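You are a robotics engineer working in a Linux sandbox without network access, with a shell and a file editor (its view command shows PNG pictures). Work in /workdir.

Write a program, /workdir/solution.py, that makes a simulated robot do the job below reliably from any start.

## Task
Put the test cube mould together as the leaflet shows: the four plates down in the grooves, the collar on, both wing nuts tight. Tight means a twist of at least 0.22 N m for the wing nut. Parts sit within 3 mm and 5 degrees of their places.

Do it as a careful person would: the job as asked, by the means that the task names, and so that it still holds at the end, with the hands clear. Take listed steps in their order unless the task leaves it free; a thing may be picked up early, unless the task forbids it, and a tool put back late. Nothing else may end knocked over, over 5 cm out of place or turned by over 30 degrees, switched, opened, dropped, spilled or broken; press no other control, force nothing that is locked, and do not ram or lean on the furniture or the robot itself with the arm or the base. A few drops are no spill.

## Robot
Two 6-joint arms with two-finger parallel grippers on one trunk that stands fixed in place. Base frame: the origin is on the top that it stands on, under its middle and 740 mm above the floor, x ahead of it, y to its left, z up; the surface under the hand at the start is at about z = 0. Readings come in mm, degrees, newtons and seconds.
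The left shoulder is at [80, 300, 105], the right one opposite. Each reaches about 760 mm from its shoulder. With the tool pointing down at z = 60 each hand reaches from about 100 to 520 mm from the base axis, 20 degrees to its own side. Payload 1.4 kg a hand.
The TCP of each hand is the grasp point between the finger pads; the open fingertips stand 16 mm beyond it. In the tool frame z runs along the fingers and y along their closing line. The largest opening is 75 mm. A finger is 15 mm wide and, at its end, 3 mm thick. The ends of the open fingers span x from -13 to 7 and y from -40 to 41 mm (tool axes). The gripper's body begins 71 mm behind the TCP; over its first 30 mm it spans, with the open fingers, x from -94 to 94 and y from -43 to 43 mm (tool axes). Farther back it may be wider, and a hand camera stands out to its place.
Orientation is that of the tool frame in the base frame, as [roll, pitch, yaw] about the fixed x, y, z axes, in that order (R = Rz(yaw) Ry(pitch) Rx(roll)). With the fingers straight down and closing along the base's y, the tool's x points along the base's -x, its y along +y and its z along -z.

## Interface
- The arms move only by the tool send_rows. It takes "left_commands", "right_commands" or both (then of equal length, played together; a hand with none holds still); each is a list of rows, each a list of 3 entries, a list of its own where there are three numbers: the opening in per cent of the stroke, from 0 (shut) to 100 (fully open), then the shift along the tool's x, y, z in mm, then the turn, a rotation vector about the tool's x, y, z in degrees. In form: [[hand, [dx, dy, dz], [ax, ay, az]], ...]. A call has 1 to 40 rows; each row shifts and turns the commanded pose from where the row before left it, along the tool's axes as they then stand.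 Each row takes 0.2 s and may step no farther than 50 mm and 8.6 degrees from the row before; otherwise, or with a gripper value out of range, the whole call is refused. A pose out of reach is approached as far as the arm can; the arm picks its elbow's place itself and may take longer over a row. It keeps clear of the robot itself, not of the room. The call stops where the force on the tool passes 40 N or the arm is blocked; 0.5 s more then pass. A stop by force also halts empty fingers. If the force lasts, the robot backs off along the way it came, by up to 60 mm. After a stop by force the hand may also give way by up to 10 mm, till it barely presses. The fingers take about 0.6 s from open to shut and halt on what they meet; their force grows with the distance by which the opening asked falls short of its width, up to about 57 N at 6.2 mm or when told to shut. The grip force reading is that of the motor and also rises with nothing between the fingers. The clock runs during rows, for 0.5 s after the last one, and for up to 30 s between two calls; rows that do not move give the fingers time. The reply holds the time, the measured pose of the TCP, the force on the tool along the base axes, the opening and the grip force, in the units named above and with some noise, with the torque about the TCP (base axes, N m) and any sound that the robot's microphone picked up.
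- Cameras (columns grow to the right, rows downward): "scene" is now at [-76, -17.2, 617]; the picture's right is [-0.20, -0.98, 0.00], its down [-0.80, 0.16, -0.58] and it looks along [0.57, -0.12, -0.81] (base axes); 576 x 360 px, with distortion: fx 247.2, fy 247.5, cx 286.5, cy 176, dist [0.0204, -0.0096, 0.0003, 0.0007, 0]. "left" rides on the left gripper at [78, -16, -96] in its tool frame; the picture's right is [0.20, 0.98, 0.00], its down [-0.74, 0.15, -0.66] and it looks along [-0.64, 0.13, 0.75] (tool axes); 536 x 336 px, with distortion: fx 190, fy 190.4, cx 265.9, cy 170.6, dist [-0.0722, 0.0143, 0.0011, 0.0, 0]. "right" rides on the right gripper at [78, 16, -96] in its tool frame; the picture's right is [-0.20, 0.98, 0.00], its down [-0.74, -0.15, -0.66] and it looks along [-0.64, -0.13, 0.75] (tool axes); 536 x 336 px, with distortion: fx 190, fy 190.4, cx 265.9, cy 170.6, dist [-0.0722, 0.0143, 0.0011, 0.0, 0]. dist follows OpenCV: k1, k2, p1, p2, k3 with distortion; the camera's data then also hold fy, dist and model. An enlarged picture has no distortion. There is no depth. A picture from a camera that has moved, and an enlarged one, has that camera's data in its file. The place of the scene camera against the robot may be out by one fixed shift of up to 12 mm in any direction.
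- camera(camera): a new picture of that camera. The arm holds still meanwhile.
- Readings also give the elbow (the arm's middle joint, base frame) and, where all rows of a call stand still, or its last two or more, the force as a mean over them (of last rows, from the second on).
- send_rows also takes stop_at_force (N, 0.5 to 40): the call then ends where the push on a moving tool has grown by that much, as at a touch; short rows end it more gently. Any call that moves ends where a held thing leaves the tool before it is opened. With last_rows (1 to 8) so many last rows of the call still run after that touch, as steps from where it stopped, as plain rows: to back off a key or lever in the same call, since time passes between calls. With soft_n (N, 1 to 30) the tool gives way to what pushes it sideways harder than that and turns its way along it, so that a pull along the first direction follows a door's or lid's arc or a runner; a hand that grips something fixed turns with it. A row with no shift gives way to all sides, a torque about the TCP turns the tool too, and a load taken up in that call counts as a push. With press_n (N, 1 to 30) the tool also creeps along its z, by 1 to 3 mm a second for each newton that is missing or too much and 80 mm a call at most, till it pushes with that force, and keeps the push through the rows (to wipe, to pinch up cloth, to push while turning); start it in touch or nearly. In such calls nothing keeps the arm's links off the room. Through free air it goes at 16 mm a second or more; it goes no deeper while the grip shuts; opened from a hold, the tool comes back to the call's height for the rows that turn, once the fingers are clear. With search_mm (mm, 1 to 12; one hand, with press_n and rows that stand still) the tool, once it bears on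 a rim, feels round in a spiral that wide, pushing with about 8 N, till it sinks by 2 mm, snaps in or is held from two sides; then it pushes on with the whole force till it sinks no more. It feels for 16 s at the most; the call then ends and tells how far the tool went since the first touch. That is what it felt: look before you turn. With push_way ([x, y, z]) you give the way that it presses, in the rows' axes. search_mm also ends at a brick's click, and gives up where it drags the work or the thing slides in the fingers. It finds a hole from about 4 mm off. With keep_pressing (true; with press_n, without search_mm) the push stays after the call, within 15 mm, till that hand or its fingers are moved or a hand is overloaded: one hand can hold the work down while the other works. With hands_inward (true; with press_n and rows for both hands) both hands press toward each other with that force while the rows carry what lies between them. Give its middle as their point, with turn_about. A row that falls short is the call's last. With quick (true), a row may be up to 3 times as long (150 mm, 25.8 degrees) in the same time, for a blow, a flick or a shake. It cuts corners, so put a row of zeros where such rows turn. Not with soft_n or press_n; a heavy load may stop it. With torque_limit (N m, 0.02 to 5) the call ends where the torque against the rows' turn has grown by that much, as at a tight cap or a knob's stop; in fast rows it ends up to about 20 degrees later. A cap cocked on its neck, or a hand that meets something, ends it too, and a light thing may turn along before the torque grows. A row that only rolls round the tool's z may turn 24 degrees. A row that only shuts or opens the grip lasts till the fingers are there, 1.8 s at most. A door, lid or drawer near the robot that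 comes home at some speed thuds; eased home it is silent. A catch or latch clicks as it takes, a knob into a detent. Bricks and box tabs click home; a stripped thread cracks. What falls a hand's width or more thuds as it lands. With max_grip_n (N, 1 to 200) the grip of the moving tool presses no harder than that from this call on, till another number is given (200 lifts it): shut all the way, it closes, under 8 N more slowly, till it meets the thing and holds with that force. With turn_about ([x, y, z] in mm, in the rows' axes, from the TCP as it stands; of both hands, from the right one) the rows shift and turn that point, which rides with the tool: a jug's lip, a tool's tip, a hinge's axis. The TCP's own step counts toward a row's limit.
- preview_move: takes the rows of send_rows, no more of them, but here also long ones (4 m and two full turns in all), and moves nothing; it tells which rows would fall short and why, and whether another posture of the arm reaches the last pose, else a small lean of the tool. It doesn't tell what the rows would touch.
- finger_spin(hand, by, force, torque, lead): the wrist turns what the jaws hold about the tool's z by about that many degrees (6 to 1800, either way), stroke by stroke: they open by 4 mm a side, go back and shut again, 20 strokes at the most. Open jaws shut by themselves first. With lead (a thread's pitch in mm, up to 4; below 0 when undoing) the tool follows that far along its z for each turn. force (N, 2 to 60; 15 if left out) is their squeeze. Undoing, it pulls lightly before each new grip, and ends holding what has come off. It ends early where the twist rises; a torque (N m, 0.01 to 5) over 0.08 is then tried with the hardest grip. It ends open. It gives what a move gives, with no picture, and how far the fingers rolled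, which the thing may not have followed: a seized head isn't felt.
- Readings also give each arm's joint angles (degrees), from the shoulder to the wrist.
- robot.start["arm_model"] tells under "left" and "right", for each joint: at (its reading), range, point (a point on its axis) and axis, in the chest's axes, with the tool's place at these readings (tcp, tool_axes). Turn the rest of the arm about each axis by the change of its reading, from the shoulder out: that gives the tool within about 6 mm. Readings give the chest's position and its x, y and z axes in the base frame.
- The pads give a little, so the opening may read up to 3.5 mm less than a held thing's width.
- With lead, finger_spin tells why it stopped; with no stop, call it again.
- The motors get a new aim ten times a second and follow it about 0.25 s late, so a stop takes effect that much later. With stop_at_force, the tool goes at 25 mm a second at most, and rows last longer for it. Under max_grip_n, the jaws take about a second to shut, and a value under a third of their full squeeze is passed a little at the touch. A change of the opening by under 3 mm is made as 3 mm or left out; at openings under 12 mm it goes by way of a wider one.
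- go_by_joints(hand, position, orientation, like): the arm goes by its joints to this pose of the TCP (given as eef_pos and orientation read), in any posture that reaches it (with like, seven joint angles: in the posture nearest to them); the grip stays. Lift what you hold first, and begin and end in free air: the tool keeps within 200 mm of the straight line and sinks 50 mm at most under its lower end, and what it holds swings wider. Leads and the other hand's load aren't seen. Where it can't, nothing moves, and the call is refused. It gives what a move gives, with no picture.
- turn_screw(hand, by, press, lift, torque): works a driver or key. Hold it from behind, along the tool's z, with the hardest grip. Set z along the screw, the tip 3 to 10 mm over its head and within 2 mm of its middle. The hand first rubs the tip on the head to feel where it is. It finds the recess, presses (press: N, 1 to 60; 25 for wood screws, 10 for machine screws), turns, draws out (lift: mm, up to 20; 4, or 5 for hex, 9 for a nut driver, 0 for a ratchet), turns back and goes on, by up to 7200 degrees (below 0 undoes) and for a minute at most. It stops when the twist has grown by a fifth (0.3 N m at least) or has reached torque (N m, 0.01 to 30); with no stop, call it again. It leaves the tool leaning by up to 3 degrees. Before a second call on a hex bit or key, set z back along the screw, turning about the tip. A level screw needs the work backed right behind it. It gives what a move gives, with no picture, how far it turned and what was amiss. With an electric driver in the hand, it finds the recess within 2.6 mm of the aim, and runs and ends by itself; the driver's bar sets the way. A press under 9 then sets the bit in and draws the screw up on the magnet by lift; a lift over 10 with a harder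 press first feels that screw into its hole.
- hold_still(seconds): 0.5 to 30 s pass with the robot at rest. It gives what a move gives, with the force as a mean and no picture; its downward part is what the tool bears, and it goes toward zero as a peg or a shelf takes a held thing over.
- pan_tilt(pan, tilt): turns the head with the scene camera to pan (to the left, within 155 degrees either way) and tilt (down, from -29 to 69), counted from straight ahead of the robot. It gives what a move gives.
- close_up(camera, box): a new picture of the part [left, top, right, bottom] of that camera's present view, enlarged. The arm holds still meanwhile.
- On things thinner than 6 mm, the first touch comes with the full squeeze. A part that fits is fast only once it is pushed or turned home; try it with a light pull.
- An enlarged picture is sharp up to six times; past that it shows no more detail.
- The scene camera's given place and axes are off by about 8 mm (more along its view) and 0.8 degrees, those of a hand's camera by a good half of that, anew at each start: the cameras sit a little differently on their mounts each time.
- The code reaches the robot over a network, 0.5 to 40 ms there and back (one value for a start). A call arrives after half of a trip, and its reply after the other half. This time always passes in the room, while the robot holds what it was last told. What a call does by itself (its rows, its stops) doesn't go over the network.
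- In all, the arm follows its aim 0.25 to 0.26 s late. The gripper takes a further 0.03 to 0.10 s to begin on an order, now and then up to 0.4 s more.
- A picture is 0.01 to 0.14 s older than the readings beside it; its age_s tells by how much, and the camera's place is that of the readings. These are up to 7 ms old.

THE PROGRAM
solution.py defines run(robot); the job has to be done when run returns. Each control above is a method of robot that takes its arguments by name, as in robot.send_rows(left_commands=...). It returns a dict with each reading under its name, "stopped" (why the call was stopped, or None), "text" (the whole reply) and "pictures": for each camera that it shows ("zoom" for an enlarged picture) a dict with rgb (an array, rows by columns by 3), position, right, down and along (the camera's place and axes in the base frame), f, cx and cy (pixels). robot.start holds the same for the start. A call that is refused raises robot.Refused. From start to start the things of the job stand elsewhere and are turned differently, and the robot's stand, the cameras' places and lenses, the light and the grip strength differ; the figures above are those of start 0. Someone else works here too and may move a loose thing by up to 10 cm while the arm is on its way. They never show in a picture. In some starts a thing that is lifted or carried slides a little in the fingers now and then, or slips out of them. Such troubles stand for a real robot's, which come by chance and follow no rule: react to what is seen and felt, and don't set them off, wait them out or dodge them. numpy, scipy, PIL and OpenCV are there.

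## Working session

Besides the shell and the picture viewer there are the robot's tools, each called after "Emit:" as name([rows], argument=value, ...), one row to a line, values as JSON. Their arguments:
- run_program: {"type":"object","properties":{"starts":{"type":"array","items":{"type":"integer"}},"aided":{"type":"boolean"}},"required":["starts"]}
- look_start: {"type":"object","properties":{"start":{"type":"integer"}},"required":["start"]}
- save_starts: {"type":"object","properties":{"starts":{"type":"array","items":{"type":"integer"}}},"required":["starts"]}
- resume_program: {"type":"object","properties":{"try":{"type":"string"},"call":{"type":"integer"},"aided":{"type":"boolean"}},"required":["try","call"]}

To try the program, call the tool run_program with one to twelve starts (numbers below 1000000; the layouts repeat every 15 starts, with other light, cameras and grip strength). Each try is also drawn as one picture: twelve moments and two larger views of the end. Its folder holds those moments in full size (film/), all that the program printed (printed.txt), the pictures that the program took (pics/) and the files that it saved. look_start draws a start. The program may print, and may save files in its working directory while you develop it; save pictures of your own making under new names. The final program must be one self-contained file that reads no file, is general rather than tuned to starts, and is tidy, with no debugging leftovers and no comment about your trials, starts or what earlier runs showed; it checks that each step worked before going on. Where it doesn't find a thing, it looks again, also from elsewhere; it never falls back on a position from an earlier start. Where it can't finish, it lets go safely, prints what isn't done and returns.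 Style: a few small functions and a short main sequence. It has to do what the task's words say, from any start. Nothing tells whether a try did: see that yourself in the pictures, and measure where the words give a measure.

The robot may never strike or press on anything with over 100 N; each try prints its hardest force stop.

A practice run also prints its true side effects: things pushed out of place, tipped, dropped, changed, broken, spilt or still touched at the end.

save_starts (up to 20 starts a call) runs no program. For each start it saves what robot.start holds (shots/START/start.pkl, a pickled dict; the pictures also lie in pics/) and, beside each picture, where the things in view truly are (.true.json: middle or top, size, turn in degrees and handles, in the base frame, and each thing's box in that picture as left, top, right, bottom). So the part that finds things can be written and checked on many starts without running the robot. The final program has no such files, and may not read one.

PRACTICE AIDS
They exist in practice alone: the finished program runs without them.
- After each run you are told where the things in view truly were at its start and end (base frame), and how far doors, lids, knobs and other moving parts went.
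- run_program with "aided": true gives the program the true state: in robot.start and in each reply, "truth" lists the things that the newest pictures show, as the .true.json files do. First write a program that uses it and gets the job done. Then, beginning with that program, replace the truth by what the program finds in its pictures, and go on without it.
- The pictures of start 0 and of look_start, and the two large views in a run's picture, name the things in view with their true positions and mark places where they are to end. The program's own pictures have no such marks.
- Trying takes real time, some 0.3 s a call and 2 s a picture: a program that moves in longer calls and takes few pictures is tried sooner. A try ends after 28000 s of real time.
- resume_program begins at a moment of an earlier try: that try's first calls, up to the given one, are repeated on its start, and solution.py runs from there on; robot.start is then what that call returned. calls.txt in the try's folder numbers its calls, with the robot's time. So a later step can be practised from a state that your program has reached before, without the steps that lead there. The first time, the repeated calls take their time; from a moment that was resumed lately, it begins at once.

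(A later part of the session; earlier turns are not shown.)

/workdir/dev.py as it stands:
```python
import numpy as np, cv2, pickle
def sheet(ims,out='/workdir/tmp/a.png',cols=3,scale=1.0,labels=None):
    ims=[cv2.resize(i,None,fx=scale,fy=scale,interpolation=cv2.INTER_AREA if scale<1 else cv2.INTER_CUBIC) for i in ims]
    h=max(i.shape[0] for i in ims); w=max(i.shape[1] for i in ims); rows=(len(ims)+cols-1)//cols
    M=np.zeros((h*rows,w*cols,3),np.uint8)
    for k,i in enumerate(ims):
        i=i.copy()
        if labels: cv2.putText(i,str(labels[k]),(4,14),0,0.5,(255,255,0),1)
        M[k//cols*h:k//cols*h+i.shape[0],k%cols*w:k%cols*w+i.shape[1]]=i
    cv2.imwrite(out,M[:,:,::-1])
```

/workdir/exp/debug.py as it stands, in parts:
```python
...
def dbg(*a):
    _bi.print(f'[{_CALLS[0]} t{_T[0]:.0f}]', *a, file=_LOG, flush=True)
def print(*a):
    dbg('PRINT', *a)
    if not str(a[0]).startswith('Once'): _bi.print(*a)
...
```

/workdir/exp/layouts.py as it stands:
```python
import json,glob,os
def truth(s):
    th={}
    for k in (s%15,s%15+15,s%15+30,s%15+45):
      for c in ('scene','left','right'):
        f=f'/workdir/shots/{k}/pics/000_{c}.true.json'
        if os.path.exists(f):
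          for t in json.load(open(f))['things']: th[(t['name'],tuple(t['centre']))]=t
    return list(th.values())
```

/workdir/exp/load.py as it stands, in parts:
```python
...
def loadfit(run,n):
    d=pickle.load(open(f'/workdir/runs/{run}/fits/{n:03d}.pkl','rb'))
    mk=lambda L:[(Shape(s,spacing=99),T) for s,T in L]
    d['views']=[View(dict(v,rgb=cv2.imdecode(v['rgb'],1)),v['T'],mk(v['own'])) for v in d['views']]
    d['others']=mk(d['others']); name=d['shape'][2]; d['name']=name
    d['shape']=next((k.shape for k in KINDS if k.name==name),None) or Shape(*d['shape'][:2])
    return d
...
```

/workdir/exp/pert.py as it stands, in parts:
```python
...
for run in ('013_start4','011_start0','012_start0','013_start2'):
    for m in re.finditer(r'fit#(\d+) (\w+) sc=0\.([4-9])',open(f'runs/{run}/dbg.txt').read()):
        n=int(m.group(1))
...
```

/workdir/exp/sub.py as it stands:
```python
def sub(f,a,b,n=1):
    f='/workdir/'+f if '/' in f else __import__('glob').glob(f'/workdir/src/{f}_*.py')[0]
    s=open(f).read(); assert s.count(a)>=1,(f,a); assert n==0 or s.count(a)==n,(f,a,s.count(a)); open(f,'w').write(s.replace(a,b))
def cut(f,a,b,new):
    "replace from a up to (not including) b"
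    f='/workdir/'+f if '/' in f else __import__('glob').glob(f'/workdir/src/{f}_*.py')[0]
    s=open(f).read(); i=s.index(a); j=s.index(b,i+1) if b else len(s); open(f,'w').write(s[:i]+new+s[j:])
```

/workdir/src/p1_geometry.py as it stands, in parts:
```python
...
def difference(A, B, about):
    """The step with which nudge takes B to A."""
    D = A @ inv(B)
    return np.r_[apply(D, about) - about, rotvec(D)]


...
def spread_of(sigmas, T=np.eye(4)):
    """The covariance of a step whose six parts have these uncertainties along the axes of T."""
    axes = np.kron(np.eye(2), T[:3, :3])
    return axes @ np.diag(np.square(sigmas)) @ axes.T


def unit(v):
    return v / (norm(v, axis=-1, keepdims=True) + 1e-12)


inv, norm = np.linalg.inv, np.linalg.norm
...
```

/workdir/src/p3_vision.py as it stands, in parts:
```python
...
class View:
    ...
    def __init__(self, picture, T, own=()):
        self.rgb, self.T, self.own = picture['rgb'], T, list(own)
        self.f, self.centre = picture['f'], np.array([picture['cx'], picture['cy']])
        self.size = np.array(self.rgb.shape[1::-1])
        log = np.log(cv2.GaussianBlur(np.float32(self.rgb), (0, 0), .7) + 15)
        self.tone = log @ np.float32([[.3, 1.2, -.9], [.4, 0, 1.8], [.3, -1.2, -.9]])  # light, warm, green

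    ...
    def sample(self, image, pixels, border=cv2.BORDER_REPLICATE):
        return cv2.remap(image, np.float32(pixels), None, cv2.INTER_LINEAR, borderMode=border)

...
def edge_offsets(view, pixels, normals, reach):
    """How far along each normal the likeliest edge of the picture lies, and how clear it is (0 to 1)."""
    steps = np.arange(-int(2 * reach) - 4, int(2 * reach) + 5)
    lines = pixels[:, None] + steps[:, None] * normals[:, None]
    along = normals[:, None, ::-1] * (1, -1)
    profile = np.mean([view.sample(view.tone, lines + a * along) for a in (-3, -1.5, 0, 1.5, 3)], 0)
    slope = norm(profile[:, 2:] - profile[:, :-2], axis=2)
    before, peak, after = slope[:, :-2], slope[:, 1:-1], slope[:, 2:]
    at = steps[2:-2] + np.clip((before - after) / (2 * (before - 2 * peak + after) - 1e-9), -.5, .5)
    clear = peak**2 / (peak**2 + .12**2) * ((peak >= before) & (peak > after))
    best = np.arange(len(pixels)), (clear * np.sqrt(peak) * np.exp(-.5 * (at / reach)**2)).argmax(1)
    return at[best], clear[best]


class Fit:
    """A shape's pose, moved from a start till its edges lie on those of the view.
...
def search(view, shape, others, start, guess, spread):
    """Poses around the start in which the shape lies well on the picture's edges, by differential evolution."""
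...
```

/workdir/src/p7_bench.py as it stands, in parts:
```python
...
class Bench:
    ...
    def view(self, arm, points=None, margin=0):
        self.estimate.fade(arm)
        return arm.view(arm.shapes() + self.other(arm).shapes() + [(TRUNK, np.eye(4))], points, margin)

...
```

```bash
cd /workdir && cat src/p9*.py; cat exp/debug.py
```

```text
# ---------------------------------------------------------------- the job

FITTINGS = (Fitting(SIDE, [shift(0, -PIN_Y, FLOOR), shift(0, PIN_Y, FLOOR) @ HALF_TURN], 1, PIN_TOP - FLOOR),
            Fitting(PLATE, [shift(x, 0, FLOOR) @ turn(z=90) for x in GROOVES], 2, WALL_TOP - FLOOR),
            Fitting(COLLAR, [shift(z=WALL_TOP)], 2, STUD_TOP - COLLAR_TOP + 7),
            Fitting(NUT, [shift(x, 0, NUT_START) for x in (-STUD_X, STUD_X)], 24, 0))


def bring(bench, fitting, seats):
    """Makes one move toward filling one of the seats: a part goes in, or to a rest from which it can."""
    places = [seat @ way for seat in seats for way in fitting.ways]
    loose = [thing for thing in bench.all(fitting.kind) if thing.place is None]
    for relays in (False, True):
        cost, arm, grasp, target, thing = min(((*plan(bench, thing, bench.mould.level @ places, fitting.entry, relays), thing)
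                                               for thing in loose), key=lambda move: move[0])
        if cost < RELAY + 1:
            break
    if cost == np.inf:
        bench.lose(thing)
        raise Trouble(f'no way found to move a {fitting.kind.name}')
    try:
        pick(bench, arm, thing, grasp)
        if not isinstance(target, int):
            return set_down(bench, arm, target)
        insert(bench, arm, fitting, places[target])
        release(bench, arm, bench.mould.T @ places[target])
    except Trouble:
        thing.failures[bench.arms.index(arm) * len(thing.kind.grasps) + thing.kind.grasps.index(grasp)] += 1
        raise


def sits_in(bench, thing, fitting, seat):
    """Whether a part was last seen in this seat; for a nut, whether it is on that stud."""
    seen = inv(bench.mould.T @ seat) @ thing.T
    if fitting.kind is NUT:
        return norm(seen[:2, 3]) < 4 and abs(seen[2, 3] + 3) < 8 and seen[2, 2] > .95
    return norm(seen[:3, 3]) < 2.5 and min(norm(rotvec(seen @ way)) for way in fitting.ways) < 3


def run_down(bench, nut):
    """Turns a nut on toward the collar, but not onto it: one nut alone would lever it up. Tells whether it is there."""
    if nut.place is None:
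        nut.place = on_stud(bench.mould, nut, NUT_START)
    left = (nut.place[2, 3] - COLLAR_TOP - .2) / PITCH * 360
    return left < 30 or stroke(bench, nut, left, 7.5)[0] > left - 30


def fill(bench, fitting, seats):
    """Makes the next move with the parts of one kind, and strikes off the seat of a part that is home. Tells whether all are."""
    for thing in bench.all(fitting.kind):
        if thing.place is not None:
            thing.T = bench.mould.T @ thing.place
        for k in [k for k, seat in enumerate(seats) if sits_in(bench, thing, fitting, seat)]:
            if fitting.kind is not NUT:
                bench.mould.shape = joined([(bench.mould.shape, np.eye(4)), (thing.shape, seats.pop(k))])
                bench.things.remove(thing)
            elif run_down(bench, thing):
                del seats[k]
            return not seats
    bring(bench, fitting, seats)
    return False


def tighten(bench):
    """Gives the higher of the loose nuts a part of a turn. Tells whether neither will go any further."""
    nuts = bench.all(NUT)
    nut = max((nut for nut in nuts if not nut.tight), key=lambda nut: nut.place[2, 3])
    turned, stuck = stroke(bench, nut, 60, 2)
    for other in nuts:
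        other.tight &= turned < 15
    nut.tight = stuck and turned < 15
    return all(nut.tight for nut in nuts)


def persist(bench, step, *arguments):
    """Repeats a step till it tells that its work is done, and takes the work up again after what goes wrong."""
    failures = 0
    for _ in range(150):
        try:
            recover(bench)
            if step(bench, *arguments):
                return
        except Trouble as trouble:
            print('Once more:', trouble)
            failures += 1
            if failures > 8:
                break
    raise Trouble('too much has gone wrong')


def clear_hands(bench):
    try:
        bench.lost.clear()
        recover(bench)
        for arm in bench.arms:
            bench.park(arm)
    except Trouble as trouble:
        print('The hands may not be clear:', trouble)


def run(robot):
    bench = Bench(robot)
    empty = {fitting: list(fitting.seats) for fitting in FITTINGS}
    try:
        bench.survey()
        for fitting, seats in empty.items():
            persist(bench, fill, fitting, seats)
        persist(bench, tighten)
        print('The mould is together and both nuts are tight.')
    except (Trouble, robot.Refused) as trouble:
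        undone = [f'{len(seats)} x {fitting.kind.name}' for fitting, seats in empty.items() if seats]
        print(f'Giving up: {trouble}. Not done:', ', '.join(undone + ['tightening the nuts']))
    clear_hands(bench)


# ---------------------------------------------------------------- DEBUG LAYER (practice only)
import time as _time, pickle as _pickle, os as _os, traceback as _tb, io as _io, builtins as _bi
np.set_printoptions(precision=1, suppress=True, linewidth=200)
_LOG = open('dbg.txt', 'w'); _N = [0]; _CALLS = [0]; _T = [0.]
_os.makedirs('fits', exist_ok=True); _os.makedirs('states', exist_ok=True)
def dbg(*a):
    _bi.print(f'[{_CALLS[0]} t{_T[0]:.0f}]', *a, file=_LOG, flush=True)
def print(*a):
    dbg('PRINT', *a)
    if not str(a[0]).startswith('Once'): _bi.print(*a)
def fmt(T):
    r = Rotation.from_matrix(T[:3, :3]).as_euler('xyz', degrees=True)
    return f'({T[0,3]:.1f},{T[1,3]:.1f},{T[2,3]:.1f}|{r[0]:.1f},{r[1]:.1f},{r[2]:.1f})'
def draw(view, shape, T, others, im=None, colour=(255, 0, 255)):
    if im is None: im = cv2.resize(view.rgb, None, fx=2, fy=2, interpolation=cv2.INTER_CUBIC)
    for u, v in view.project(apply(T, shape.points[seen_edges(view, shape, T, others)])) * 2 + .5:
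        cv2.circle(im, (int(u * 8), int(v * 8)), 6, colour, -1, cv2.LINE_AA, 3)
    return im
_best_fit = best_fit; _LASTVIEW = [None, None]
def best_fit(view, shape, others, guesses, spread, *a, **k):
    t0 = _time.time(); fit = _best_fit(view, shape, others, guesses, spread, *a, **k); _N[0] += 1
    name = next((kind.name for kind in KINDS if kind.shape is shape), 'mould' if len(shape.solids) > 7 else 'jaws')
    dbg(f'fit#{_N[0]} {name} sc={fit.score:.2f} su={fit.surprise:.0f} {fmt(fit.T)} d={getattr(fit, "drift", None)} sig={np.sqrt(np.diag(spread))} {_time.time()-t0:.1f}s')
    _pickle.dump(dict(views=[dict(rgb=cv2.imencode('.jpg', v.rgb, [1, 95, cv2.IMWRITE_JPEG_SAMPLING_FACTOR, cv2.IMWRITE_JPEG_SAMPLING_FACTOR_444])[1], f=v.f, cx=v.centre[0], cy=v.centre[1], T=v.T, own=[(s.solids, T) for s, T in v.own]) for v in [view]],
                      shape=([np.float32(s) for s in shape.solids], shape.rims, name), others=[([np.float32(x) for x in s.solids], T) for s, T in others], guesses=guesses, spread=spread, a=a, k=k, T=fit.T), open(f'fits/{_N[0]:03d}.pkl', 'wb'))
    return fit
def _wrap(cls, name, show):
    f = getattr(cls, name)
    def g(self, *a, **k):
        r = f(self, *a, **k)
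        s = show(self, r, *a, **k)
        if s: dbg(s)
        return r
    setattr(cls, name, g)
_wrap(Arm, 'find_fingers', lambda s, r: f'fingers {s.hand} {r} {s.mount_error}')
_wrap(Arm, 'swing', lambda s, r, c: f'swing {s.hand} n={len(c)} to {c[-1]} miss {s.posture() - c[-1]}')
_wrap(Arm, 'settle', lambda s, r, T, *a, **k: f'settle {s.hand} {fmt(T)} miss {difference(s.tool(), T, apply(T, TOUCH))}')
_wrap(Arm, 'line', lambda s, r, T, *a, **k: f'  line {s.hand} {k or ""} miss {difference(s.tool(), T, apply(T, TOUCH))} F={np.array(_LAST[0].get(s.hand + "_ft_force"))} w={s.width} {s.stopped or ""}')
_wrap(Arm, 'grip', lambda s, r, o: f'grip {s.hand} {o} -> {s.width} force {_LAST[0].get(s.hand + "_gripper_force")}')
_wrap(Bench, 'candidates', lambda s, r, arm, view, kind, *a: f'cand {kind.name} ' + ' '.join(fmt(T) for T in r[:4]) if r else '')
_wrap(Bench, 'survey', lambda s, r: 'SURVEY ' + ' '.join(f'{t.kind.name}{t.middle.round()}' for t in s.things))
_plan = plan
def plan(bench, thing, goals, entry, relays):
    t0 = _time.time(); r = _plan(bench, thing, goals, entry, relays)
    dbg(f'plan {thing.kind.name} at {thing.middle} relays={relays}: cost {r[0]:.1f} {r[1].hand} grasp {thing.kind.grasps.index(r[2])} -> {r[3] if isinstance(r[3], int) else fmt(r[3])} {_time.time()-t0:.1f}s'); return r
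_Trouble_init = Trouble.__init__
def _ti(self, *a): dbg('TROUBLE', *a); _Trouble_init(self, *a)
Trouble.__init__ = _ti
_look_at_held = look_at_held
def look_at_held(bench, arm, *a):
    h = arm.hold; r = _look_at_held(bench, arm, *a); dbg('held moved', difference(arm.hold, h, TOUCH), 'w', arm.width); return r
def six(P): return np.r_[P[:3, 3], rotvec(P)]
_work_down = work_down
def work_down(arm, fitting, seat, until):
    f = arm.follow; tr = []
    def show(): tr.append(six(held_against(arm, seat)) - (0, 0, fitting.entry, 0, 0, 0))
    def g(*a, **k): r = f(*a, **k); show(); return r
    show(); arm.follow = g
    try: r = _work_down(arm, fitting, seat, until)
    finally: del arm.follow
    dbg(f'WORK {fitting.kind.name} to {until} {r} z={np.array(tr)[:, 2]} first={tr[0]} last={tr[-1]}'); return r
_sight = sight
def sight(bench, arm, place):
    r = _sight(bench, arm, place); dbg('SIGHT', six(held_against(arm, r)), 'ekf', six(held_against(arm, bench.mould.T @ place))); return r
_correct_depth = correct_depth
def correct_depth(arm, seat, height):
    _correct_depth(arm, seat, height); dbg('DEPTH', six(held_against(arm, seat)))
_look_at_nut = look_at_nut
def look_at_nut(bench, arm, nut):
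    p = nut.place; _look_at_nut(bench, arm, nut); dbg(f'NUT {p[0, 3]:.0f} gap {p[2, 3] - 78:.2f} off', six(inv(bench.mould.T @ p) @ nut.T), _TRUTH[0])
_screw = screw
def screw(arm, T, angle, step, limit):
    t = arm.twist; z = arm.tool()[2, 3]; r = _screw(arm, T, angle, step, limit)
    dbg(f'SCREW {arm.hand} {fmt(T)} want {angle} step {step} -> {r[0]:.1f} {r[1]} twist {t} -> {arm.twist} dz {arm.tool()[2, 3] - z:.1f} w {arm.width} F={np.array(_LAST[0].get(arm.hand + "_ft_force"))}'); return r
_notches = notches
def notches(*a): r = _notches(*a); dbg(f'notch {r:.2f}'); return r
_OBS = []
_absorb = Estimate.absorb
def absorb(self, arm, thing, fit):
    _OBS.append(dict(n=_N[0], hand=arm.hand, read=arm.read_pose, mount=pose(arm.mount_error) @ arm.mount, eye=arm.eye(), T=fit.T, info=fit.information, kind=thing.kind.name, id=id(thing), cal=arm.calibration.copy(),
                     about=apply(fit.T, thing.shape.middle), score=fit.score, held=arm.held and arm.held.kind.name, way=arm.way))
    _pickle.dump(_OBS, open('obs.pkl', 'wb')); _absorb(self, arm, thing, fit)
Estimate.absorb = absorb
_LAST = [{}]; _TRUTH = ['']
class _Robot:
    def __init__(self, robot): self._r, self.start, self.Refused = robot, robot.start, robot.Refused
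    def __getattr__(self, name):
        def call(**k):
            _CALLS[0] += 1
            try: r = getattr(self._r, name)(**k)
            except self.Refused as e:
                dbg('REFUSED', name, e); raise
            if r.get('truth'): _TRUTH[0] = [(t['name'][:4], t['centre'][2], t['yaw']) for t in r['truth'] if ('nut' in t['name'] or 'collar' in t['name']) and t['centre'][2] > 30]
            if 'time' in r: _T[0] = r['time']; _LAST[0] = r
            if r.get('stopped'): dbg('STOPPED', name, r['stopped'])
            extra = [l for l in r['text'].split('\n') if l and not l.startswith(('time:', 'left_', 'right_', 'chest', 'head')) and 'joints allow' not in l and l != r.get('stopped')]
            if name != 'close_up' and extra: dbg('   text:', name, ' | '.join(extra)[:300])
            return r
        return call
_Bench_init = Bench.__init__; _B = []
def _init(self, robot): _B.append(self); _Bench_init(self, robot)
Bench.__init__ = _init
# ---- saved states, for resume_program
def _named():
    d = {c.__name__: c for c in (Arm, Bench, Thing, Estimate, Shape)}
    for kind in KINDS:
        d['kind' + kind.name] = kind; d['shape' + kind.name] = kind.shape
        d.update({f'grasp{kind.name}{i}': g for i, g in enumerate(kind.grasps)})
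    return d
class _P(_pickle.Pickler):
    def persistent_id(self, o):
        if isinstance(o, _Robot): return 'robot'
        if isinstance(o, np.ndarray) and o.dtype == np.uint8 and o.ndim == 3: return ('rgb', o.shape)
        return self.ids.get(id(o))
class _U(_pickle.Unpickler):
    def persistent_load(self, k): return np.zeros(k[1], np.uint8) if isinstance(k, tuple) else self.names[k]
def _save(bench, name, seats):
    with open(f'states/{_CALLS[0]:04d}_{name}{len(seats)}.pkl', 'wb') as f:
        p = _P(f); p.ids = {id(v): k for k, v in _named().items()}; p.dump((bench, name, seats, _N[0], _CALLS[0]))
_fill, _tighten = fill, tighten
def fill(bench, fitting, seats):
    _save(bench, fitting.kind.name, seats)
    n = len(seats); r = _fill(bench, fitting, seats)
    if len(seats) < n: dbg('HOME', fitting.kind.name)
    return r
def tighten(bench):
    _save(bench, 'tighten', []); return _tighten(bench)
def _resume(robot, path):
    u = _U(open(path, 'rb')); u.names = dict(_named(), robot=robot)
    bench, name, left, _N[0], _CALLS[0] = u.load(); _B.append(bench)
    for a in bench.arms:
        for k, v in dict(in_step=True, slipped=None).items(): a.__dict__.setdefault(k, v)
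    for t in bench.things:
        for k, v in Thing(t.kind).__dict__.items(): t.__dict__.setdefault(k, v)
    names = [f.kind.name for f in FITTINGS] + ['tighten']
    try:
        for fitting in FITTINGS[names.index(name):]:
            persist(bench, fill, fitting, left if fitting.kind.name == name else list(fitting.seats))
        persist(bench, tighten); print('done')
    except Trouble as t: print('Giving up:', t)
    clear_hands(bench)
_run = run
def run(robot):
    t0 = _time.time()
    try: _resume(_Robot(robot), RESUME) if 'RESUME' in globals() else _run(_Robot(robot))
    except Exception:
        dbg(_tb.format_exc()); _bi.print(_tb.format_exc().split('\n')[-2])
    for t in _B[0].things: dbg('thing', t.kind.name, t.middle, fmt(t.T))
    for a in _B[0].arms: dbg('cal', a.hand, a.calibration, 'gap', a.friction * 10)
    dbg(f'real {_time.time()-t0:.0f}s')
```

```bash
cd /workdir && cat exp/load.py && cat exp/ekf1.py && cat exp/play1.py && cat show.sh fits.sh && grep -n "NUT \|SCREW" runs/021_start4/dbg.txt | cut -c1-200 | head -80
```

```text
from dev import *
import glob,time,sys,os
for f in sorted(glob.glob('/workdir/src/p[1-9]_*.py'))+['/workdir/exp/layouts.py']: exec(open(f).read())
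np.set_printoptions(precision=2,suppress=True,linewidth=200)
def fmt(T):
    r = Rotation.from_matrix(T[:3, :3]).as_euler('xyz', degrees=True)
    return f'({T[0,3]:.1f},{T[1,3]:.1f},{T[2,3]:.1f}|{r[0]:.1f},{r[1]:.1f},{r[2]:.1f})'
def loadfit(run,n):
    d=pickle.load(open(f'/workdir/runs/{run}/fits/{n:03d}.pkl','rb'))
    mk=lambda L:[(Shape(s,spacing=99),T) for s,T in L]
    d['views']=[View(dict(v,rgb=cv2.imdecode(v['rgb'],1)),v['T'],mk(v['own'])) for v in d['views']]
    d['others']=mk(d['others']); name=d['shape'][2]; d['name']=name
    d['shape']=next((k.shape for k in KINDS if k.name==name),None) or Shape(*d['shape'][:2])
    return d
def draw(view, shape, T, others=[], im=None, colour=(255, 0, 255)):
    if im is None: im = cv2.resize(view.rgb, None, fx=2, fy=2, interpolation=cv2.INTER_CUBIC)
    for u, v in view.project(apply(T, shape.points[seen_edges(view, shape, T, others)])) * 2 + .5:
        cv2.circle(im, (int(u * 8), int(v * 8)), 6, colour, -1, cv2.LINE_AA, 3)
    return im
exec(open('exp/load.py').read())
runs=sys.argv[1:] or ['015_start4','015_start1']
data=[[o for o in pickle.load(open(f'runs/{r}/obs.pkl','rb')) if o['kind']=='base' and o['score']>.55 and not (r=='015_start4' and o['n']>213) and not (r=='015_start1' and o['n']>118)] for r in runs]
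print([len(d) for d in data])
def eye(o,c):
    q=inverse(o['hand'],o['read']); up,fo=np.sin(np.radians([q[1],q[1]+q[2]-14]))
    q=q+c[:6]+c[12:18]+c[18:24]+c[24:30]*o['way']; q[1]+=c[6]*(up+.7*fo); q[2]+=c[7]*fo
    return shift(z=c[11])@forward(o['hand'],q)@pose(TOUCH)@turn(*c[8:11])@pose(-TOUCH)@o['mount']
def run(obs,local,fast,play,scale=45,un=(.25,.25,.4,.12,.12,.06),show=False):
    s=np.r_[[2.5]*6,.5,.5,.5,.5,.5,2,local,fast,play]; n=30
    x=np.zeros(66); P=np.diag(np.square(np.r_[s,s,20,20,.4,.2,.2,5])); M=None; last={}; ll=0; res=[]
    for o in obs:
        k=np.arange(n)+n*(o['hand']=='right'); q=inverse(o['hand'],o['read'])
        dq=q-last.get(o['hand'],q); last[o['hand']]=q
        for kk,kept,sig in ((k[12:18],np.exp(-np.square(dq/scale).sum()),local),(k[18:24],0 if np.abs(dq).max()>.05 else 1,fast)):
            x[kk]*=kept; P[kk]*=kept; P[:,kk]*=kept; P[kk,kk]+=(1-kept**2)*np.square(sig)
        E=eye(o,x[k]); Z=E@inv(o['eye'])@o['T']
        if M is None: M=pose((*Z[:2,3],0))@turn(z=np.degrees(np.arctan2(Z[1,0],Z[0,0])))
        about=apply(M,(0,0,44)); H=np.zeros((6,66)); H[:,60:]=np.eye(6)
        for i in range(n): H[:,k[i]]=difference(E,eye(o,x[k]+.01*np.eye(n)[i]),about)/.01
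        S=H@P@H.T+np.diag(np.square(un))+inv(o['info']+1e-4*np.eye(6)); r=difference(Z,M,about)
        m=r@inv(S)@r; ll+=-.5*np.linalg.slogdet(S)[1]-8*np.log1p(m/10); res.append(np.r_[r,m])
        K=P@H.T@inv(S); d=K@r; P=P-K@S@K.T; x[:60]+=d[:60]; M=nudge(M,d[60:],about)
    if show: print('play',x[24:30],x[54:60],'rms',np.sqrt(np.mean(np.square(res)[6:],0))[:6],'med chi',np.median(np.array(res)[:,6]))
    return ll
L=np.array([.15,.15,.2,.25,.25,.25]); Z6=np.zeros(6)+1e-4
def ev(*a,**k): return round(sum(run(d,*a,**k) for d in data),1)
if __name__=='__main__':
    print('now',ev(L,Z6,Z6,show=True))
    for f in (.3,.6,1): print('fast',f,ev(L,L*f,Z6),ev(L*.5,L*f,Z6),ev(Z6,L*f,Z6))
    print('play',ev(L,Z6,Z6+.2,show=True),ev(L*.5,L*.3,Z6+.2),ev(Z6,L*.5,Z6+.2),ev(L*.5,L*.5,Z6+.2,show=True))
exec(open('/workdir/exp/load.py').read())
L=pickle.load(open('/workdir/runs/022_start4/play.pkl','rb'))
for hand in ('right','left'):
  for j in range(6):
    R=[r for r in L if r['hand']==hand and r['j']==j]
    out=[]
    for r in R:
        # discrepancy of the mould as seen, explained by joint j alone (others fixed at first sample's discrepancy)
        d=difference(r['seen'],R[0]['seen'],r['about'])
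        e=np.eye(6)[j]*.01
        h=difference(forward(hand,r['model']),forward(hand,r['model']+e),r['about'])/.01
        W=np.diag(1/np.square([.2,.2,.3,.1,.1,.06]))
        x=(h@W@d)/(h@W@h)
        Jm=difference(forward(hand,r['model']+e),forward(hand,r['model']),r['tool'][:3,3])/.01*57.3
        tau=Jm[:3]@np.array(r['F'])/1000+np.radians(Jm[3:])@np.array(r['M'])
        out.append((r['cmd'][j]-R[-1]['cmd'][j], r['read'][j]-R[-1]['cmd'][j], x, tau, np.sqrt((d-h*x)@W@(d-h*x))))
    o=np.array(out).T
    print(hand,'J',j+1); 
    for n,v in zip(('cmd ','read','true-read','tau','res'),o): print('  %-9s'%n,' '.join('%5.2f'%x for x in v))
#!/bin/bash
# show.sh RUN FROMCALL TOCALL [grep -v pattern]
awk -v a=$2 -v b=$3 '{n=substr($1,2)+0} /^\[/ && n>=a && n<=b' /workdir/runs/$1/dbg.txt | grep -Ev " cand |\] thing |${4:-zzzz}" | sed -E 's/ sig=\[[^]]*\]//; s/ [0-9.]+s$//; s/  +/ /g; s/\[ /[/g; s/ \]/]/g' | cut -c1-170
#!/bin/bash
# fits.sh RUN SCALE COLS n n n ...   (n may be RUN:n)
cd /workdir && python3 - "$@" <<'P'
exec(open('exp/load.py').read())
r,s,c,*ns=sys.argv[1:]; ims=[]
for n in ns:
    if ':' in n: r,n=n.split(':')
    d=loadfit(r,int(n)); ims.append(draw(d['views'][0],d['shape'],d['T'],d['others']))
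sheet(ims,'tmp/a.png',int(c),float(s),ns)
P
56:[611 t1411] NUT -120 gap 7.50 off [-0.   0.   1.4  0.4 -0.2 -1.3] [('fill', 68.0, -85.0), ('wing', 97.0, 94.0)]
62:[615 t1422] SCREW left (204.0,139.4,85.1|0.5,0.0,94.4) want 180.0 step 7.5 -> 179.2 False twist 0.04 -> 0.08 dz 0.6 w 37.6 F=[ 1.9 -0.2  0.6]
69:[622 t1438] NUT -120 gap 6.88 off [-0.1  0.   1.4 -0.4  0.2 -0.1] [('fill', 68.0, -85.0), ('wing', 97.0, -85.0)]
75:[626 t1449] SCREW left (204.0,139.4,84.4|-0.5,-0.0,-84.8) want 180.0 step 7.5 -> 178.9 False twist -0.02 -> 0.1 dz 0.3 w 37.6 F=[ 1.8 -0.1  1.1]
82:[633 t1464] NUT -120 gap 6.26 off [-0.1  0.   1.3  0.4 -0.2  0.4] [('fill', 68.0, -85.0), ('wing', 96.0, 96.0)]
88:[637 t1475] SCREW left (204.0,139.4,83.8|0.5,0.0,96.6) want 180.0 step 7.5 -> 178.7 False twist -0.07 -> 0.08 dz 0.1 w 37.6 F=[-0.8  0.3  3.1]
95:[644 t1491] NUT -120 gap 5.64 off [-0.   0.   1.4 -0.4  0.1  0.1] [('fill', 68.0, -85.0), ('wing', 96.0, -83.0)]
101:[648 t1502] SCREW left (203.9,139.3,83.1|-0.5,-0.0,-82.0) want 180.0 step 7.5 -> 179.3 False twist -0.02 -> 0.07 dz -0.2 w 37.6 F=[-2.3  2.7  1.4]
108:[655 t1517] NUT -120 gap 5.01 off [-0.2 -0.   1.4  0.3 -0.1 -0.2] [('fill', 68.0, -85.0), ('wing', 95.0, 98.0)]
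114:[659 t1528] SCREW left (203.9,139.3,82.5|0.5,0.0,98.5) want 180.0 step 7.5 -> 179.1 False twist -0.04 -> 0.06 dz -0.1 w 37.6 F=[ 0.4 -1.3  3.4]
121:[666 t1544] NUT -120 gap 4.39 off [ 0.   0.   1.2 -0.3  0.2 -0.1] [('fill', 68.0, -85.0), ('wing', 94.0, -81.0)]
128:[671 t1555] SCREW left (203.9,139.3,81.8|-0.5,-0.0,-80.7) want 180.0 step 7.5 -> 179.0 False twist -0.06 -> 0.09 dz -0.1 w 37.6 F=[ 0.7 -0.5  0.9]
135:[678 t1571] NUT -120 gap 3.77 off [ 0.   0.3  1.7  0.6 -0.3  0.5] [('fill', 68.0, -85.0), ('wing', 94.0, 100.0)]
141:[682 t1583] SCREW left (203.9,139.3,81.2|0.5,0.0,100.9) want 195.0 step 7.5 -> 193.7 False twist -0.04 -> 0.1 dz 2.0 w 37.6 F=[ 0.4 -1.3  1.5]
148:[689 t1599] NUT -120 gap 3.10 off [-0.1  0.1  1.3 -0.4  0.1 -0. ] [('fill', 68.0, -85.0), ('wing', 93.0, -94.0)]
155:[694 t1611] SCREW left (203.8,139.3,80.5|-0.5,-0.2,-92.9) want 172.5 step 7.5 -> 171.5 False twist 0.02 -> 0.1 dz -0.0 w 37.6 F=[ 0.2 -0.5  2.2]
162:[701 t1626] NUT -120 gap 2.50 off [-0.1 -0.1  1.1  0.2 -0.1  0. ] [('fill', 68.0, -85.0), ('wing', 93.0, 95.0)]
168:[705 t1637] SCREW left (203.8,139.3,79.8|0.5,0.1,95.6) want 180.0 step 7.5 -> 179.1 False twist 0.03 -> 0.08 dz 0.2 w 37.6 F=[ 0.8 -1.   1. ]
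175:[712 t1652] NUT -120 gap 1.88 off [ 0.2  0.1  1.1 -0.2  0.1  0. ] [('fill', 68.0, -85.0), ('wing', 92.0, -84.0)]
181:[716 t1663] SCREW left (203.8,139.3,79.2|-0.5,-0.1,-83.4) want 180.0 step 7.5 -> 178.7 False twist -0.08 -> 0.08 dz 0.1 w 37.6 F=[ 0.5 -1.   4.2]
188:[723 t1679] NUT -120 gap 1.26 off [-0.  -0.2  1.2  0.2 -0.2  0.5] [('fill', 68.0, -85.0), ('wing', 91.0, 98.0)]
197:[730 t1694] SCREW left (203.7,139.3,78.6|0.5,0.1,98.4) want 180.0 step 7.5 -> 179.2 False twist 0.06 -> 0.1 dz 0.2 w 37.6 F=[0.3 0.6 0.8]
204:[737 t1709] NUT -120 gap 0.64 off [ 0.1  0.   1.1 -0.2  0.1  0. ] [('fill', 68.0, -85.0), ('wing', 91.0, -81.0)]
210:[741 t1718] SCREW left (203.7,139.3,77.9|-0.5,-0.1,-80.7) want 125.9736258801512 step 7.5 -> 125.3 False twist 0.01 -> 0.07 dz 0.2 w 37.6 F=[ 2.3 -1.8  2.1]
265:[780 t1806] NUT 120 gap 7.50 off [ 0.2 -0.6  1.4 -1.2  0.  -0.9] [('fill', 68.0, -85.0), ('wing', 90.0, 153.0), ('wing', 98.0, -51.0)]
271:[784 t1818] SCREW right (225.3,-99.7,85.2|-0.4,0.2,-50.3) want 202.5 step 7.5 -> 201.7 False twist 0.04 -> 0.11 dz -1.0 w 14.5 F=[2.4 1.2 2.8]
278:[791 t1832] NUT 120 gap 6.80 off [-0.3  0.4  1.3  1.1  0.1 -1.2] [('fill', 68.0, -85.0), ('wing', 90.0, 153.0), ('wing', 97.0, 108.0)]
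284:[795 t1843] SCREW right (225.3,-99.6,84.5|0.5,-0.0,106.8) want 180.0 step 7.5 -> 179.3 False twist 0.05 -> 0.1 dz -0.2 w 14.8 F=[3.2 1.3 0.3]
291:[802 t1858] NUT 120 gap 6.18 off [ 0.3 -0.5  1.2 -0.7 -0.1  0.2] [('fill', 68.0, -85.0), ('wing', 90.0, 153.0), ('wing', 96.0, -71.0)]
297:[806 t1869] SCREW right (225.4,-99.6,83.8|-0.5,0.0,-72.3) want 180.0 step 7.5 -> 179.3 False twist 0.01 -> 0.01 dz -0.6 w 14.8 F=[0.4 0.2 2.8]
304:[813 t1884] NUT 120 gap 5.55 off [-0.4  0.4  1.1  0.8  0.1  0.6] [('fill', 68.0, -85.0), ('wing', 90.0, 153.0), ('wing', 96.0, 110.0)]
310:[817 t1894] SCREW right (225.5,-99.5,83.2|0.5,-0.0,109.1) want 180.0 step 7.5 -> 179.1 False twist -0.05 -> 0.09 dz -0.6 w 14.8 F=[2.7 1.1 3.5]
317:[824 t1909] NUT 120 gap 4.93 off [ 0.3 -0.4  1.2 -0.8 -0.1  1.5] [('fill', 68.0, -85.0), ('wing', 90.0, 153.0), ('wing', 95.0, -68.0)]
323:[828 t1920] SCREW right (225.5,-99.5,82.5|-0.5,0.1,-68.5) want 180.0 step 7.5 -> 179.1 False twist 0.01 -> 0.09 dz -0.3 w 14.5 F=[2.5 0.  3. ]
330:[835 t1934] NUT 120 gap 4.31 off [-0.2  0.5  1.4  0.7  0.2  0.5] [('fill', 68.0, -85.0), ('wing', 90.0, 153.0), ('wing', 94.0, 114.0)]
336:[839 t1946] SCREW right (225.5,-99.5,81.9|0.5,-0.1,112.9) want 180.0 step 7.5 -> 179.2 False twist -0.03 -> 0.05 dz -0.7 w 14.5 F=[3.  2.6 1.2]
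343:[846 t1960] NUT 120 gap 3.69 off [ 0.2 -0.4  1.3 -0.6 -0.1  0.4] [('fill', 68.0, -85.0), ('wing', 90.0, 153.0), ('wing', 94.0, -65.0)]
349:[850 t1971] SCREW right (225.5,-99.4,81.2|-0.5,0.1,-65.8) want 180.0 step 7.5 -> 179.2 False twist -0.05 -> 0.07 dz -0.6 w 14.8 F=[1.8 1.5 4.6]
356:[857 t1985] NUT 120 gap 3.07 off [-0.2  0.4  1.2  0.5  0.1  0.6] [('fill', 68.0, -85.0), ('wing', 90.0, 153.0), ('wing', 93.0, 116.0)]
363:[862 t1998] SCREW right (225.6,-99.4,80.6|0.5,-0.1,115.6) want 187.5 step 7.5 -> 186.7 False twist -0.03 -> 0.07 dz -0.9 w 14.8 F=[1.7 0.4 3.7]
370:[869 t2012] NUT 120 gap 2.42 off [ 0.3 -0.5  1.  -0.7 -0.1  0.2] [('fill', 68.0, -85.0), ('wing', 90.0, 153.0), ('wing', 92.0, -70.0)]
376:[873 t2023] SCREW right (225.6,-99.4,79.9|-0.5,0.0,-70.9) want 180.0 step 7.5 -> 179.2 False twist -0.02 -> 0.08 dz -0.6 w 14.8 F=[1.3 1.6 2.8]
383:[880 t2038] NUT 120 gap 1.80 off [-0.2  0.5  1.   0.7  0.   1.4] [('fill', 68.0, -85.0), ('wing', 90.0, 153.0), ('wing', 92.0, 113.0)]
391:[886 t2051] SCREW right (225.6,-99.4,79.3|0.5,-0.1,111.4) want 180.0 step 7.5 -> 179.4 False twist 0.03 -> 0.08 dz -0.6 w 14.8 F=[3.  0.6 2.5]
398:[893 t2066] NUT 120 gap 1.17 off [ 0.  -0.4  1.1 -0.6 -0.1  1.2] [('fill', 68.0, -85.0), ('wing', 90.0, 153.0), ('wing', 91.0, -66.0)]
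406:[899 t2079] SCREW right (225.6,-99.4,78.6|-0.4,0.1,-66.8) want 180.0 step 7.5 -> 179.3 False twist -0.07 -> 0.09 dz -0.8 w 14.7 F=[2.7 1.6 4.8]
413:[906 t2093] NUT 120 gap 0.55 off [0.  0.5 0.8 0.5 0.  1.2] [('fill', 68.0, -85.0), ('wing', 90.0, 153.0), ('wing', 91.0, 115.0)]
421:[912 t2104] SCREW right (225.6,-99.3,78.0|0.4,-0.1,115.1) want 101.1192271043159 step 7.5 -> 100.4 False twist -0.04 -> 0.07 dz -1.2 w 14.5 F=[3.8 4.3 2.6]
429:[918 t2114] NUT 120 gap 0.20 off [-0.4 -0.2  1.2 -0.3  0.   2. ] [('fill', 68.0, -85.0), ('wing', 90.0, 153.0), ('wing', 90.0, 16.0)]
437:[924 t2128] SCREW right (225.6,-99.3,77.6|0.0,0.4,16.7) want 60 step 2 -> 59.6 False twist 0.01 -> 0.05 dz -0.4 w 37.6 F=[-3.9 -4.3 -4.6]
445:[933 t2156] NUT -120 gap 0.20 off [-0.2 -0.1  1.  -0.4 -0.2  0. ] [('fill', 68.0, -86.0), ('wing', 90.0, 153.0), ('wing', 90.0, -44.0)]
454:[940 t2172] SCREW left (203.7,139.7,77.4|0.3,-0.3,154.1) want 60.0 step 2 -> 58.8 False twist 0.0 -> 0.11 dz 0.6 w 37.6 F=[ 1.5 -2.4  0.1]
461:[947 t2188] NUT -120 gap -0.00 off [-0.  -0.1  1.2  0.2 -0.2  0. ] [('fill', 68.0, -85.0), ('wing', 90.0, 94.0), ('wing', 90.0, -44.0)]
470:[953 t2202] SCREW left (203.7,139.7,77.2|0.4,0.1,95.3) want 60 step 2 -> 23.4 True twist -0.03 -> 0.01 dz -0.0 w 37.6 F=[0.  0.6 0.7]
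478:[962 t2226] NUT 120 gap -0.00 off [-0.2 -0.3  0.7 -0.3 -0.1 -0.4] [('fill', 68.0, -85.0), ('wing', 90.0, 72.0), ('wing', 90.0, -44.0)]
488:[969 t2241] SCREW right (225.7,-99.3,77.4|-0.4,0.2,-43.2) want 60 step 2 -> 25.7 True twist 0.04 -> -0.02 dz 0.1 w 37.6 F=[ 0.2 -0.8 -0.5]
496:[978 t2264] NUT -120 gap -0.08 off [ 0.  -0.1  1.2  0.3 -0.   0.9] [('fill', 68.0, -85.0), ('wing', 90.0, 72.0), ('wing', 90.0, -69.0)]
503:[982 t2270] SCREW left (203.7,139.7,77.1|0.4,0.2,72.8) want 60 step 2 -> 2.0 True twist 0.0 -> -0.06 dz -0.1 w 37.6 F=[ 0.7 -0.5 -0.5]
511:[991 t2294] NUT 120 gap -0.09 off [-0.1 -0.2  0.6 -0.4  0.   0.4] [('fill', 68.0, -85.0), ('wing', 90.0, 70.0), ('wing', 90.0, -69.0)]
521:[998 t2304] SCREW right (225.7,-99.3,77.3|-0.4,0.1,-68.6) want 60 step 2 -> 4.0 True twist 0.05 -> -0.06 dz -0.6 w 37.6 F=[-3.3 -4.3 -0.2]
```

```bash
cd /workdir && cat > exp/lin1.py <<'E'
exec(open('exp/load.py').read())
import re
L=open('runs/021_start4/dbg.txt').read().split('\n')
pairs=[]; last={}
for l in L:
    m=re.search(r'fit#(\d+) (\w+) ',l)
    if m: last[m[2]]=int(m[1])
    m=re.search(r'NUT (-?\d+) gap (\S+)',l)
    if m: pairs.append((last['mould'],last['nut'],int(m[1]),float(m[2])))
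old=edge_offsets
def make(power):
    def edge_offsets(view, pixels, normals, reach):
        steps = np.arange(-int(2 * reach) - 4, int(2 * reach) + 5)
        lines = pixels[:, None] + steps[:, None] * normals[:, None]
        along = normals[:, None, ::-1] * (1, -1)
        if not hasattr(view,'lin%s'%power): setattr(view,'lin%s'%power,cv2.GaussianBlur((np.float32(view.rgb)/255)**power,(0,0),.7))
        lin=getattr(view,'lin%s'%power)
        slopes=[]
        for im in (view.tone,lin):
            profile = np.mean([view.sample(im, lines + a * along) for a in (-3, -1.5, 0, 1.5, 3)], 0)
            slopes.append(norm(profile[:, 2:] - profile[:, :-2], axis=2))
        peak=slopes[0][:,1:-1]; s=slopes[1]
        before, top, after = s[:, :-2], s[:, 1:-1], s[:, 2:]
        at = steps[2:-2] + np.clip((before - after) / (2 * (before - 2 * top + after) - 1e-9), -.5, .5)
        clear = peak**2 / (peak**2 + .12**2) * ((top >= before) & (top > after))
        best = np.arange(len(pixels)), (clear * np.sqrt(peak) * np.exp(-.5 * (at / reach)**2)).argmax(1)
        return at[best], clear[best]
    return edge_offsets
D=[(loadfit('021_start4',a),loadfit('021_start4',b),x,g) for a,b,x,g in pairs[::3]]
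for name,f in (('log',old),('lin',make(1)),('gam',make(2.2))):
    edge_offsets=f; out=[]
    for m,n,x,g in D:
        fm=Fit(m['views'][0],m['shape'],m['others'],m['T'],m['T'],spread_of((3,3,3,1,1,1)),(2,1.5,1.5,1.5))
        fn=Fit(n['views'][0],n['shape'],n['others'],n['T'],n['T'],spread_of((5,5,5,.5,.5,10)),(2,1.5,1.5,1.5))
        P=inv(fm.T)@fn.T; ray=unit(P[:3,3]-(inv(fm.T)@n['views'][0].T)[:3,3]); off=P[:3,3]-(x,0,78+g)
        out.append(np.r_[off,off@ray,fm.score,fn.score,difference(fm.T,m['T'],m['T'][:3,3])[:3]])
    print(name); print(np.array(out)); print('mean',np.mean(out,0))
E
python3 - < exp/lin1.py
```

```text
log
[[-0.49  0.98  1.12 -0.5   0.74  0.69  0.    0.01  0.03]
 [-0.06  0.09  1.53 -1.31  0.74  0.7   0.03  0.04  0.01]
 [ 0.94  1.1   2.74 -2.39  0.73  0.64 -0.07 -0.03 -0.01]
 [-0.07  0.17  1.4  -1.14  0.74  0.71  0.01 -0.03 -0.02]
 [ 1.17 -0.13  1.94 -2.22  0.75  0.64 -0.   -0.59  0.3 ]
 [ 1.14 -0.7   2.05 -2.36  0.73  0.63  0.06 -0.19  0.15]
 [ 1.07 -0.37  1.94 -2.2   0.74  0.64 -0.06 -0.12  0.06]
 [ 1.1  -0.37  1.9  -2.19  0.73  0.63  0.01 -0.2   0.06]
 [ 0.15 -0.01  1.23 -1.14  0.72  0.68 -0.23 -0.23  0.12]
 [-0.66  0.23  2.   -1.45  0.73  0.69  0.   -0.01  0.01]]
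mean [ 0.43  0.1   1.78 -1.69  0.74  0.67 -0.02 -0.13  0.07]
lin
[[-0.21  1.37  0.38  0.31  0.75  0.69 -0.15  0.27  0.26]
 [ 0.18  0.4   1.02 -0.73  0.75  0.7  -0.11  0.22  0.2 ]
 [ 1.13  1.66  2.38 -1.93  0.75  0.66  0.47  0.12  0.08]
 [ 0.17  0.53  0.77 -0.45  0.75  0.71 -0.12  0.22  0.19]
 [-0.21 -0.16 -0.07  0.19  0.75  0.65  0.25 -0.81  0.6 ]
 [-0.21 -0.59 -0.06  0.15  0.74  0.64 -0.18 -0.56  0.61]
 [-0.24 -0.41 -0.16  0.27  0.74  0.65 -0.12 -0.38  0.43]
 [-0.21 -0.32  0.    0.11  0.75  0.64 -0.19 -0.44  0.48]
 [-0.87  0.39 -0.33  0.74  0.73  0.7  -0.21 -0.49  0.51]
 [-1.15  0.85  0.59  0.16  0.73  0.69 -0.46 -0.54  0.51]]
mean [-0.16  0.37  0.45 -0.12  0.74  0.67 -0.08 -0.24  0.39]
gam
[[-0.2   1.4   0.27  0.41  0.74  0.69 -0.18  0.29  0.34]
 [ 0.19  0.46  0.86 -0.57  0.73  0.7  -0.17  0.25  0.28]
 [ 1.17  1.72  2.06 -1.61  0.72  0.66  0.4   0.21  0.23]
 [ 0.13  0.59  0.64 -0.31  0.72  0.71 -0.15  0.2   0.23]
 [-0.45 -0.07 -0.5   0.66  0.72  0.65  0.41 -0.93  0.45]
 [-0.72 -0.56 -0.83  1.07  0.71  0.65 -0.23 -0.67  0.84]
 [-0.73 -0.49 -0.87  1.13  0.71  0.65 -0.2  -0.46  0.59]
 [-0.72 -0.34 -0.76  1.02  0.7   0.63 -0.27 -0.54  0.6 ]
 [-1.13  0.57 -0.86  1.34  0.68  0.68 -0.28 -0.62  0.81]
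 [-1.33  1.14 -0.12  0.95  0.72  0.69 -0.54 -0.7   0.81]]
mean [-0.38  0.44 -0.01  0.41  0.72  0.67 -0.12 -0.3   0.52]
```

```bash
cd /workdir && cat exp/sub.py && cat > exp/e1.py <<'E'
exec(open('exp/sub.py').read())
sub('p3',"""        log = np.log(cv2.GaussianBlur(np.float32(self.rgb), (0, 0), .7) + 15)
        self.tone = log @ np.float32(""","""        self.smooth = cv2.GaussianBlur(np.float32(self.rgb), (0, 0), .7)
        self.tone = np.log(self.smooth + 15) @ np.float32(""")
cut('p3',"    profile = np.mean([view.sample(view.tone","    return at[best], clear[best]","""    profiles = [np.mean([view.sample(image, lines + a * along) for a in (-3, -1.5, 0, 1.5, 3)], 0) for image in (view.smooth, view.tone)]
    slope, contrast = (norm(profile[:, 2:] - profile[:, :-2], axis=2) for profile in profiles)
    before, peak, after, contrast = slope[:, :-2], slope[:, 1:-1], slope[:, 2:], contrast[:, 1:-1]
    at = steps[2:-2] + np.clip((before - after) / (2 * (before - 2 * peak + after) - 1e-9), -.5, .5)
    clear = contrast**2 / (contrast**2 + .12**2) * ((peak >= before) & (peak > after))
    best = np.arange(len(pixels)), (clear * np.sqrt(contrast) * np.exp(-.5 * (at / reach)**2)).argmax(1)
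""")
E
python3 - < exp/e1.py; sed -n 78,100p src/p3_vision.py
```

```text
def sub(f,a,b,n=1):
    f='/workdir/'+f if '/' in f else __import__('glob').glob(f'/workdir/src/{f}_*.py')[0]
    s=open(f).read(); assert s.count(a)>=1,(f,a); assert n==0 or s.count(a)==n,(f,a,s.count(a)); open(f,'w').write(s.replace(a,b))
def cut(f,a,b,new):
    "replace from a up to (not including) b"
    f='/workdir/'+f if '/' in f else __import__('glob').glob(f'/workdir/src/{f}_*.py')[0]
    s=open(f).read(); i=s.index(a); j=s.index(b,i+1) if b else len(s); open(f,'w').write(s[:i]+new+s[j:])


def edge_pixels(view, shape, T, k):
    """Edge points in space and in the picture, the edges' normals in the picture, and the points' weights.

    The weights keep the long edges of a part from drowning out the short ones.
    """
    points = apply(T, shape.points[k])
    pixels = view.project(points)
    along = view.project(points + shape.tangents[k] @ T[:3, :3].T) - pixels
    lengths = np.minimum(norm(along, axis=1), 6)
    return points, pixels, unit(along)[:, ::-1] * (1, -1), lengths / np.sqrt(np.bincount(shape.edge[k], lengths)[shape.edge[k]] + 8)


def edge_offsets(view, pixels, normals, reach):
    """How far along each normal the likeliest edge of the picture lies, and how clear it is (0 to 1)."""
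    steps = np.arange(-int(2 * reach) - 4, int(2 * reach) + 5)
    lines = pixels[:, None] + steps[:, None] * normals[:, None]
    along = normals[:, None, ::-1] * (1, -1)
    profiles = [np.mean([view.sample(image, lines + a * along) for a in (-3, -1.5, 0, 1.5, 3)], 0) for image in (view.smooth, view.tone)]
    slope, contrast = (norm(profile[:, 2:] - profile[:, :-2], axis=2) for profile in profiles)
    before, peak, after, contrast = slope[:, :-2], slope[:, 1:-1], slope[:, 2:], contrast[:, 1:-1]
    at = steps[2:-2] + np.clip((before - after) / (2 * (before - 2 * peak + after) - 1e-9), -.5, .5)
```

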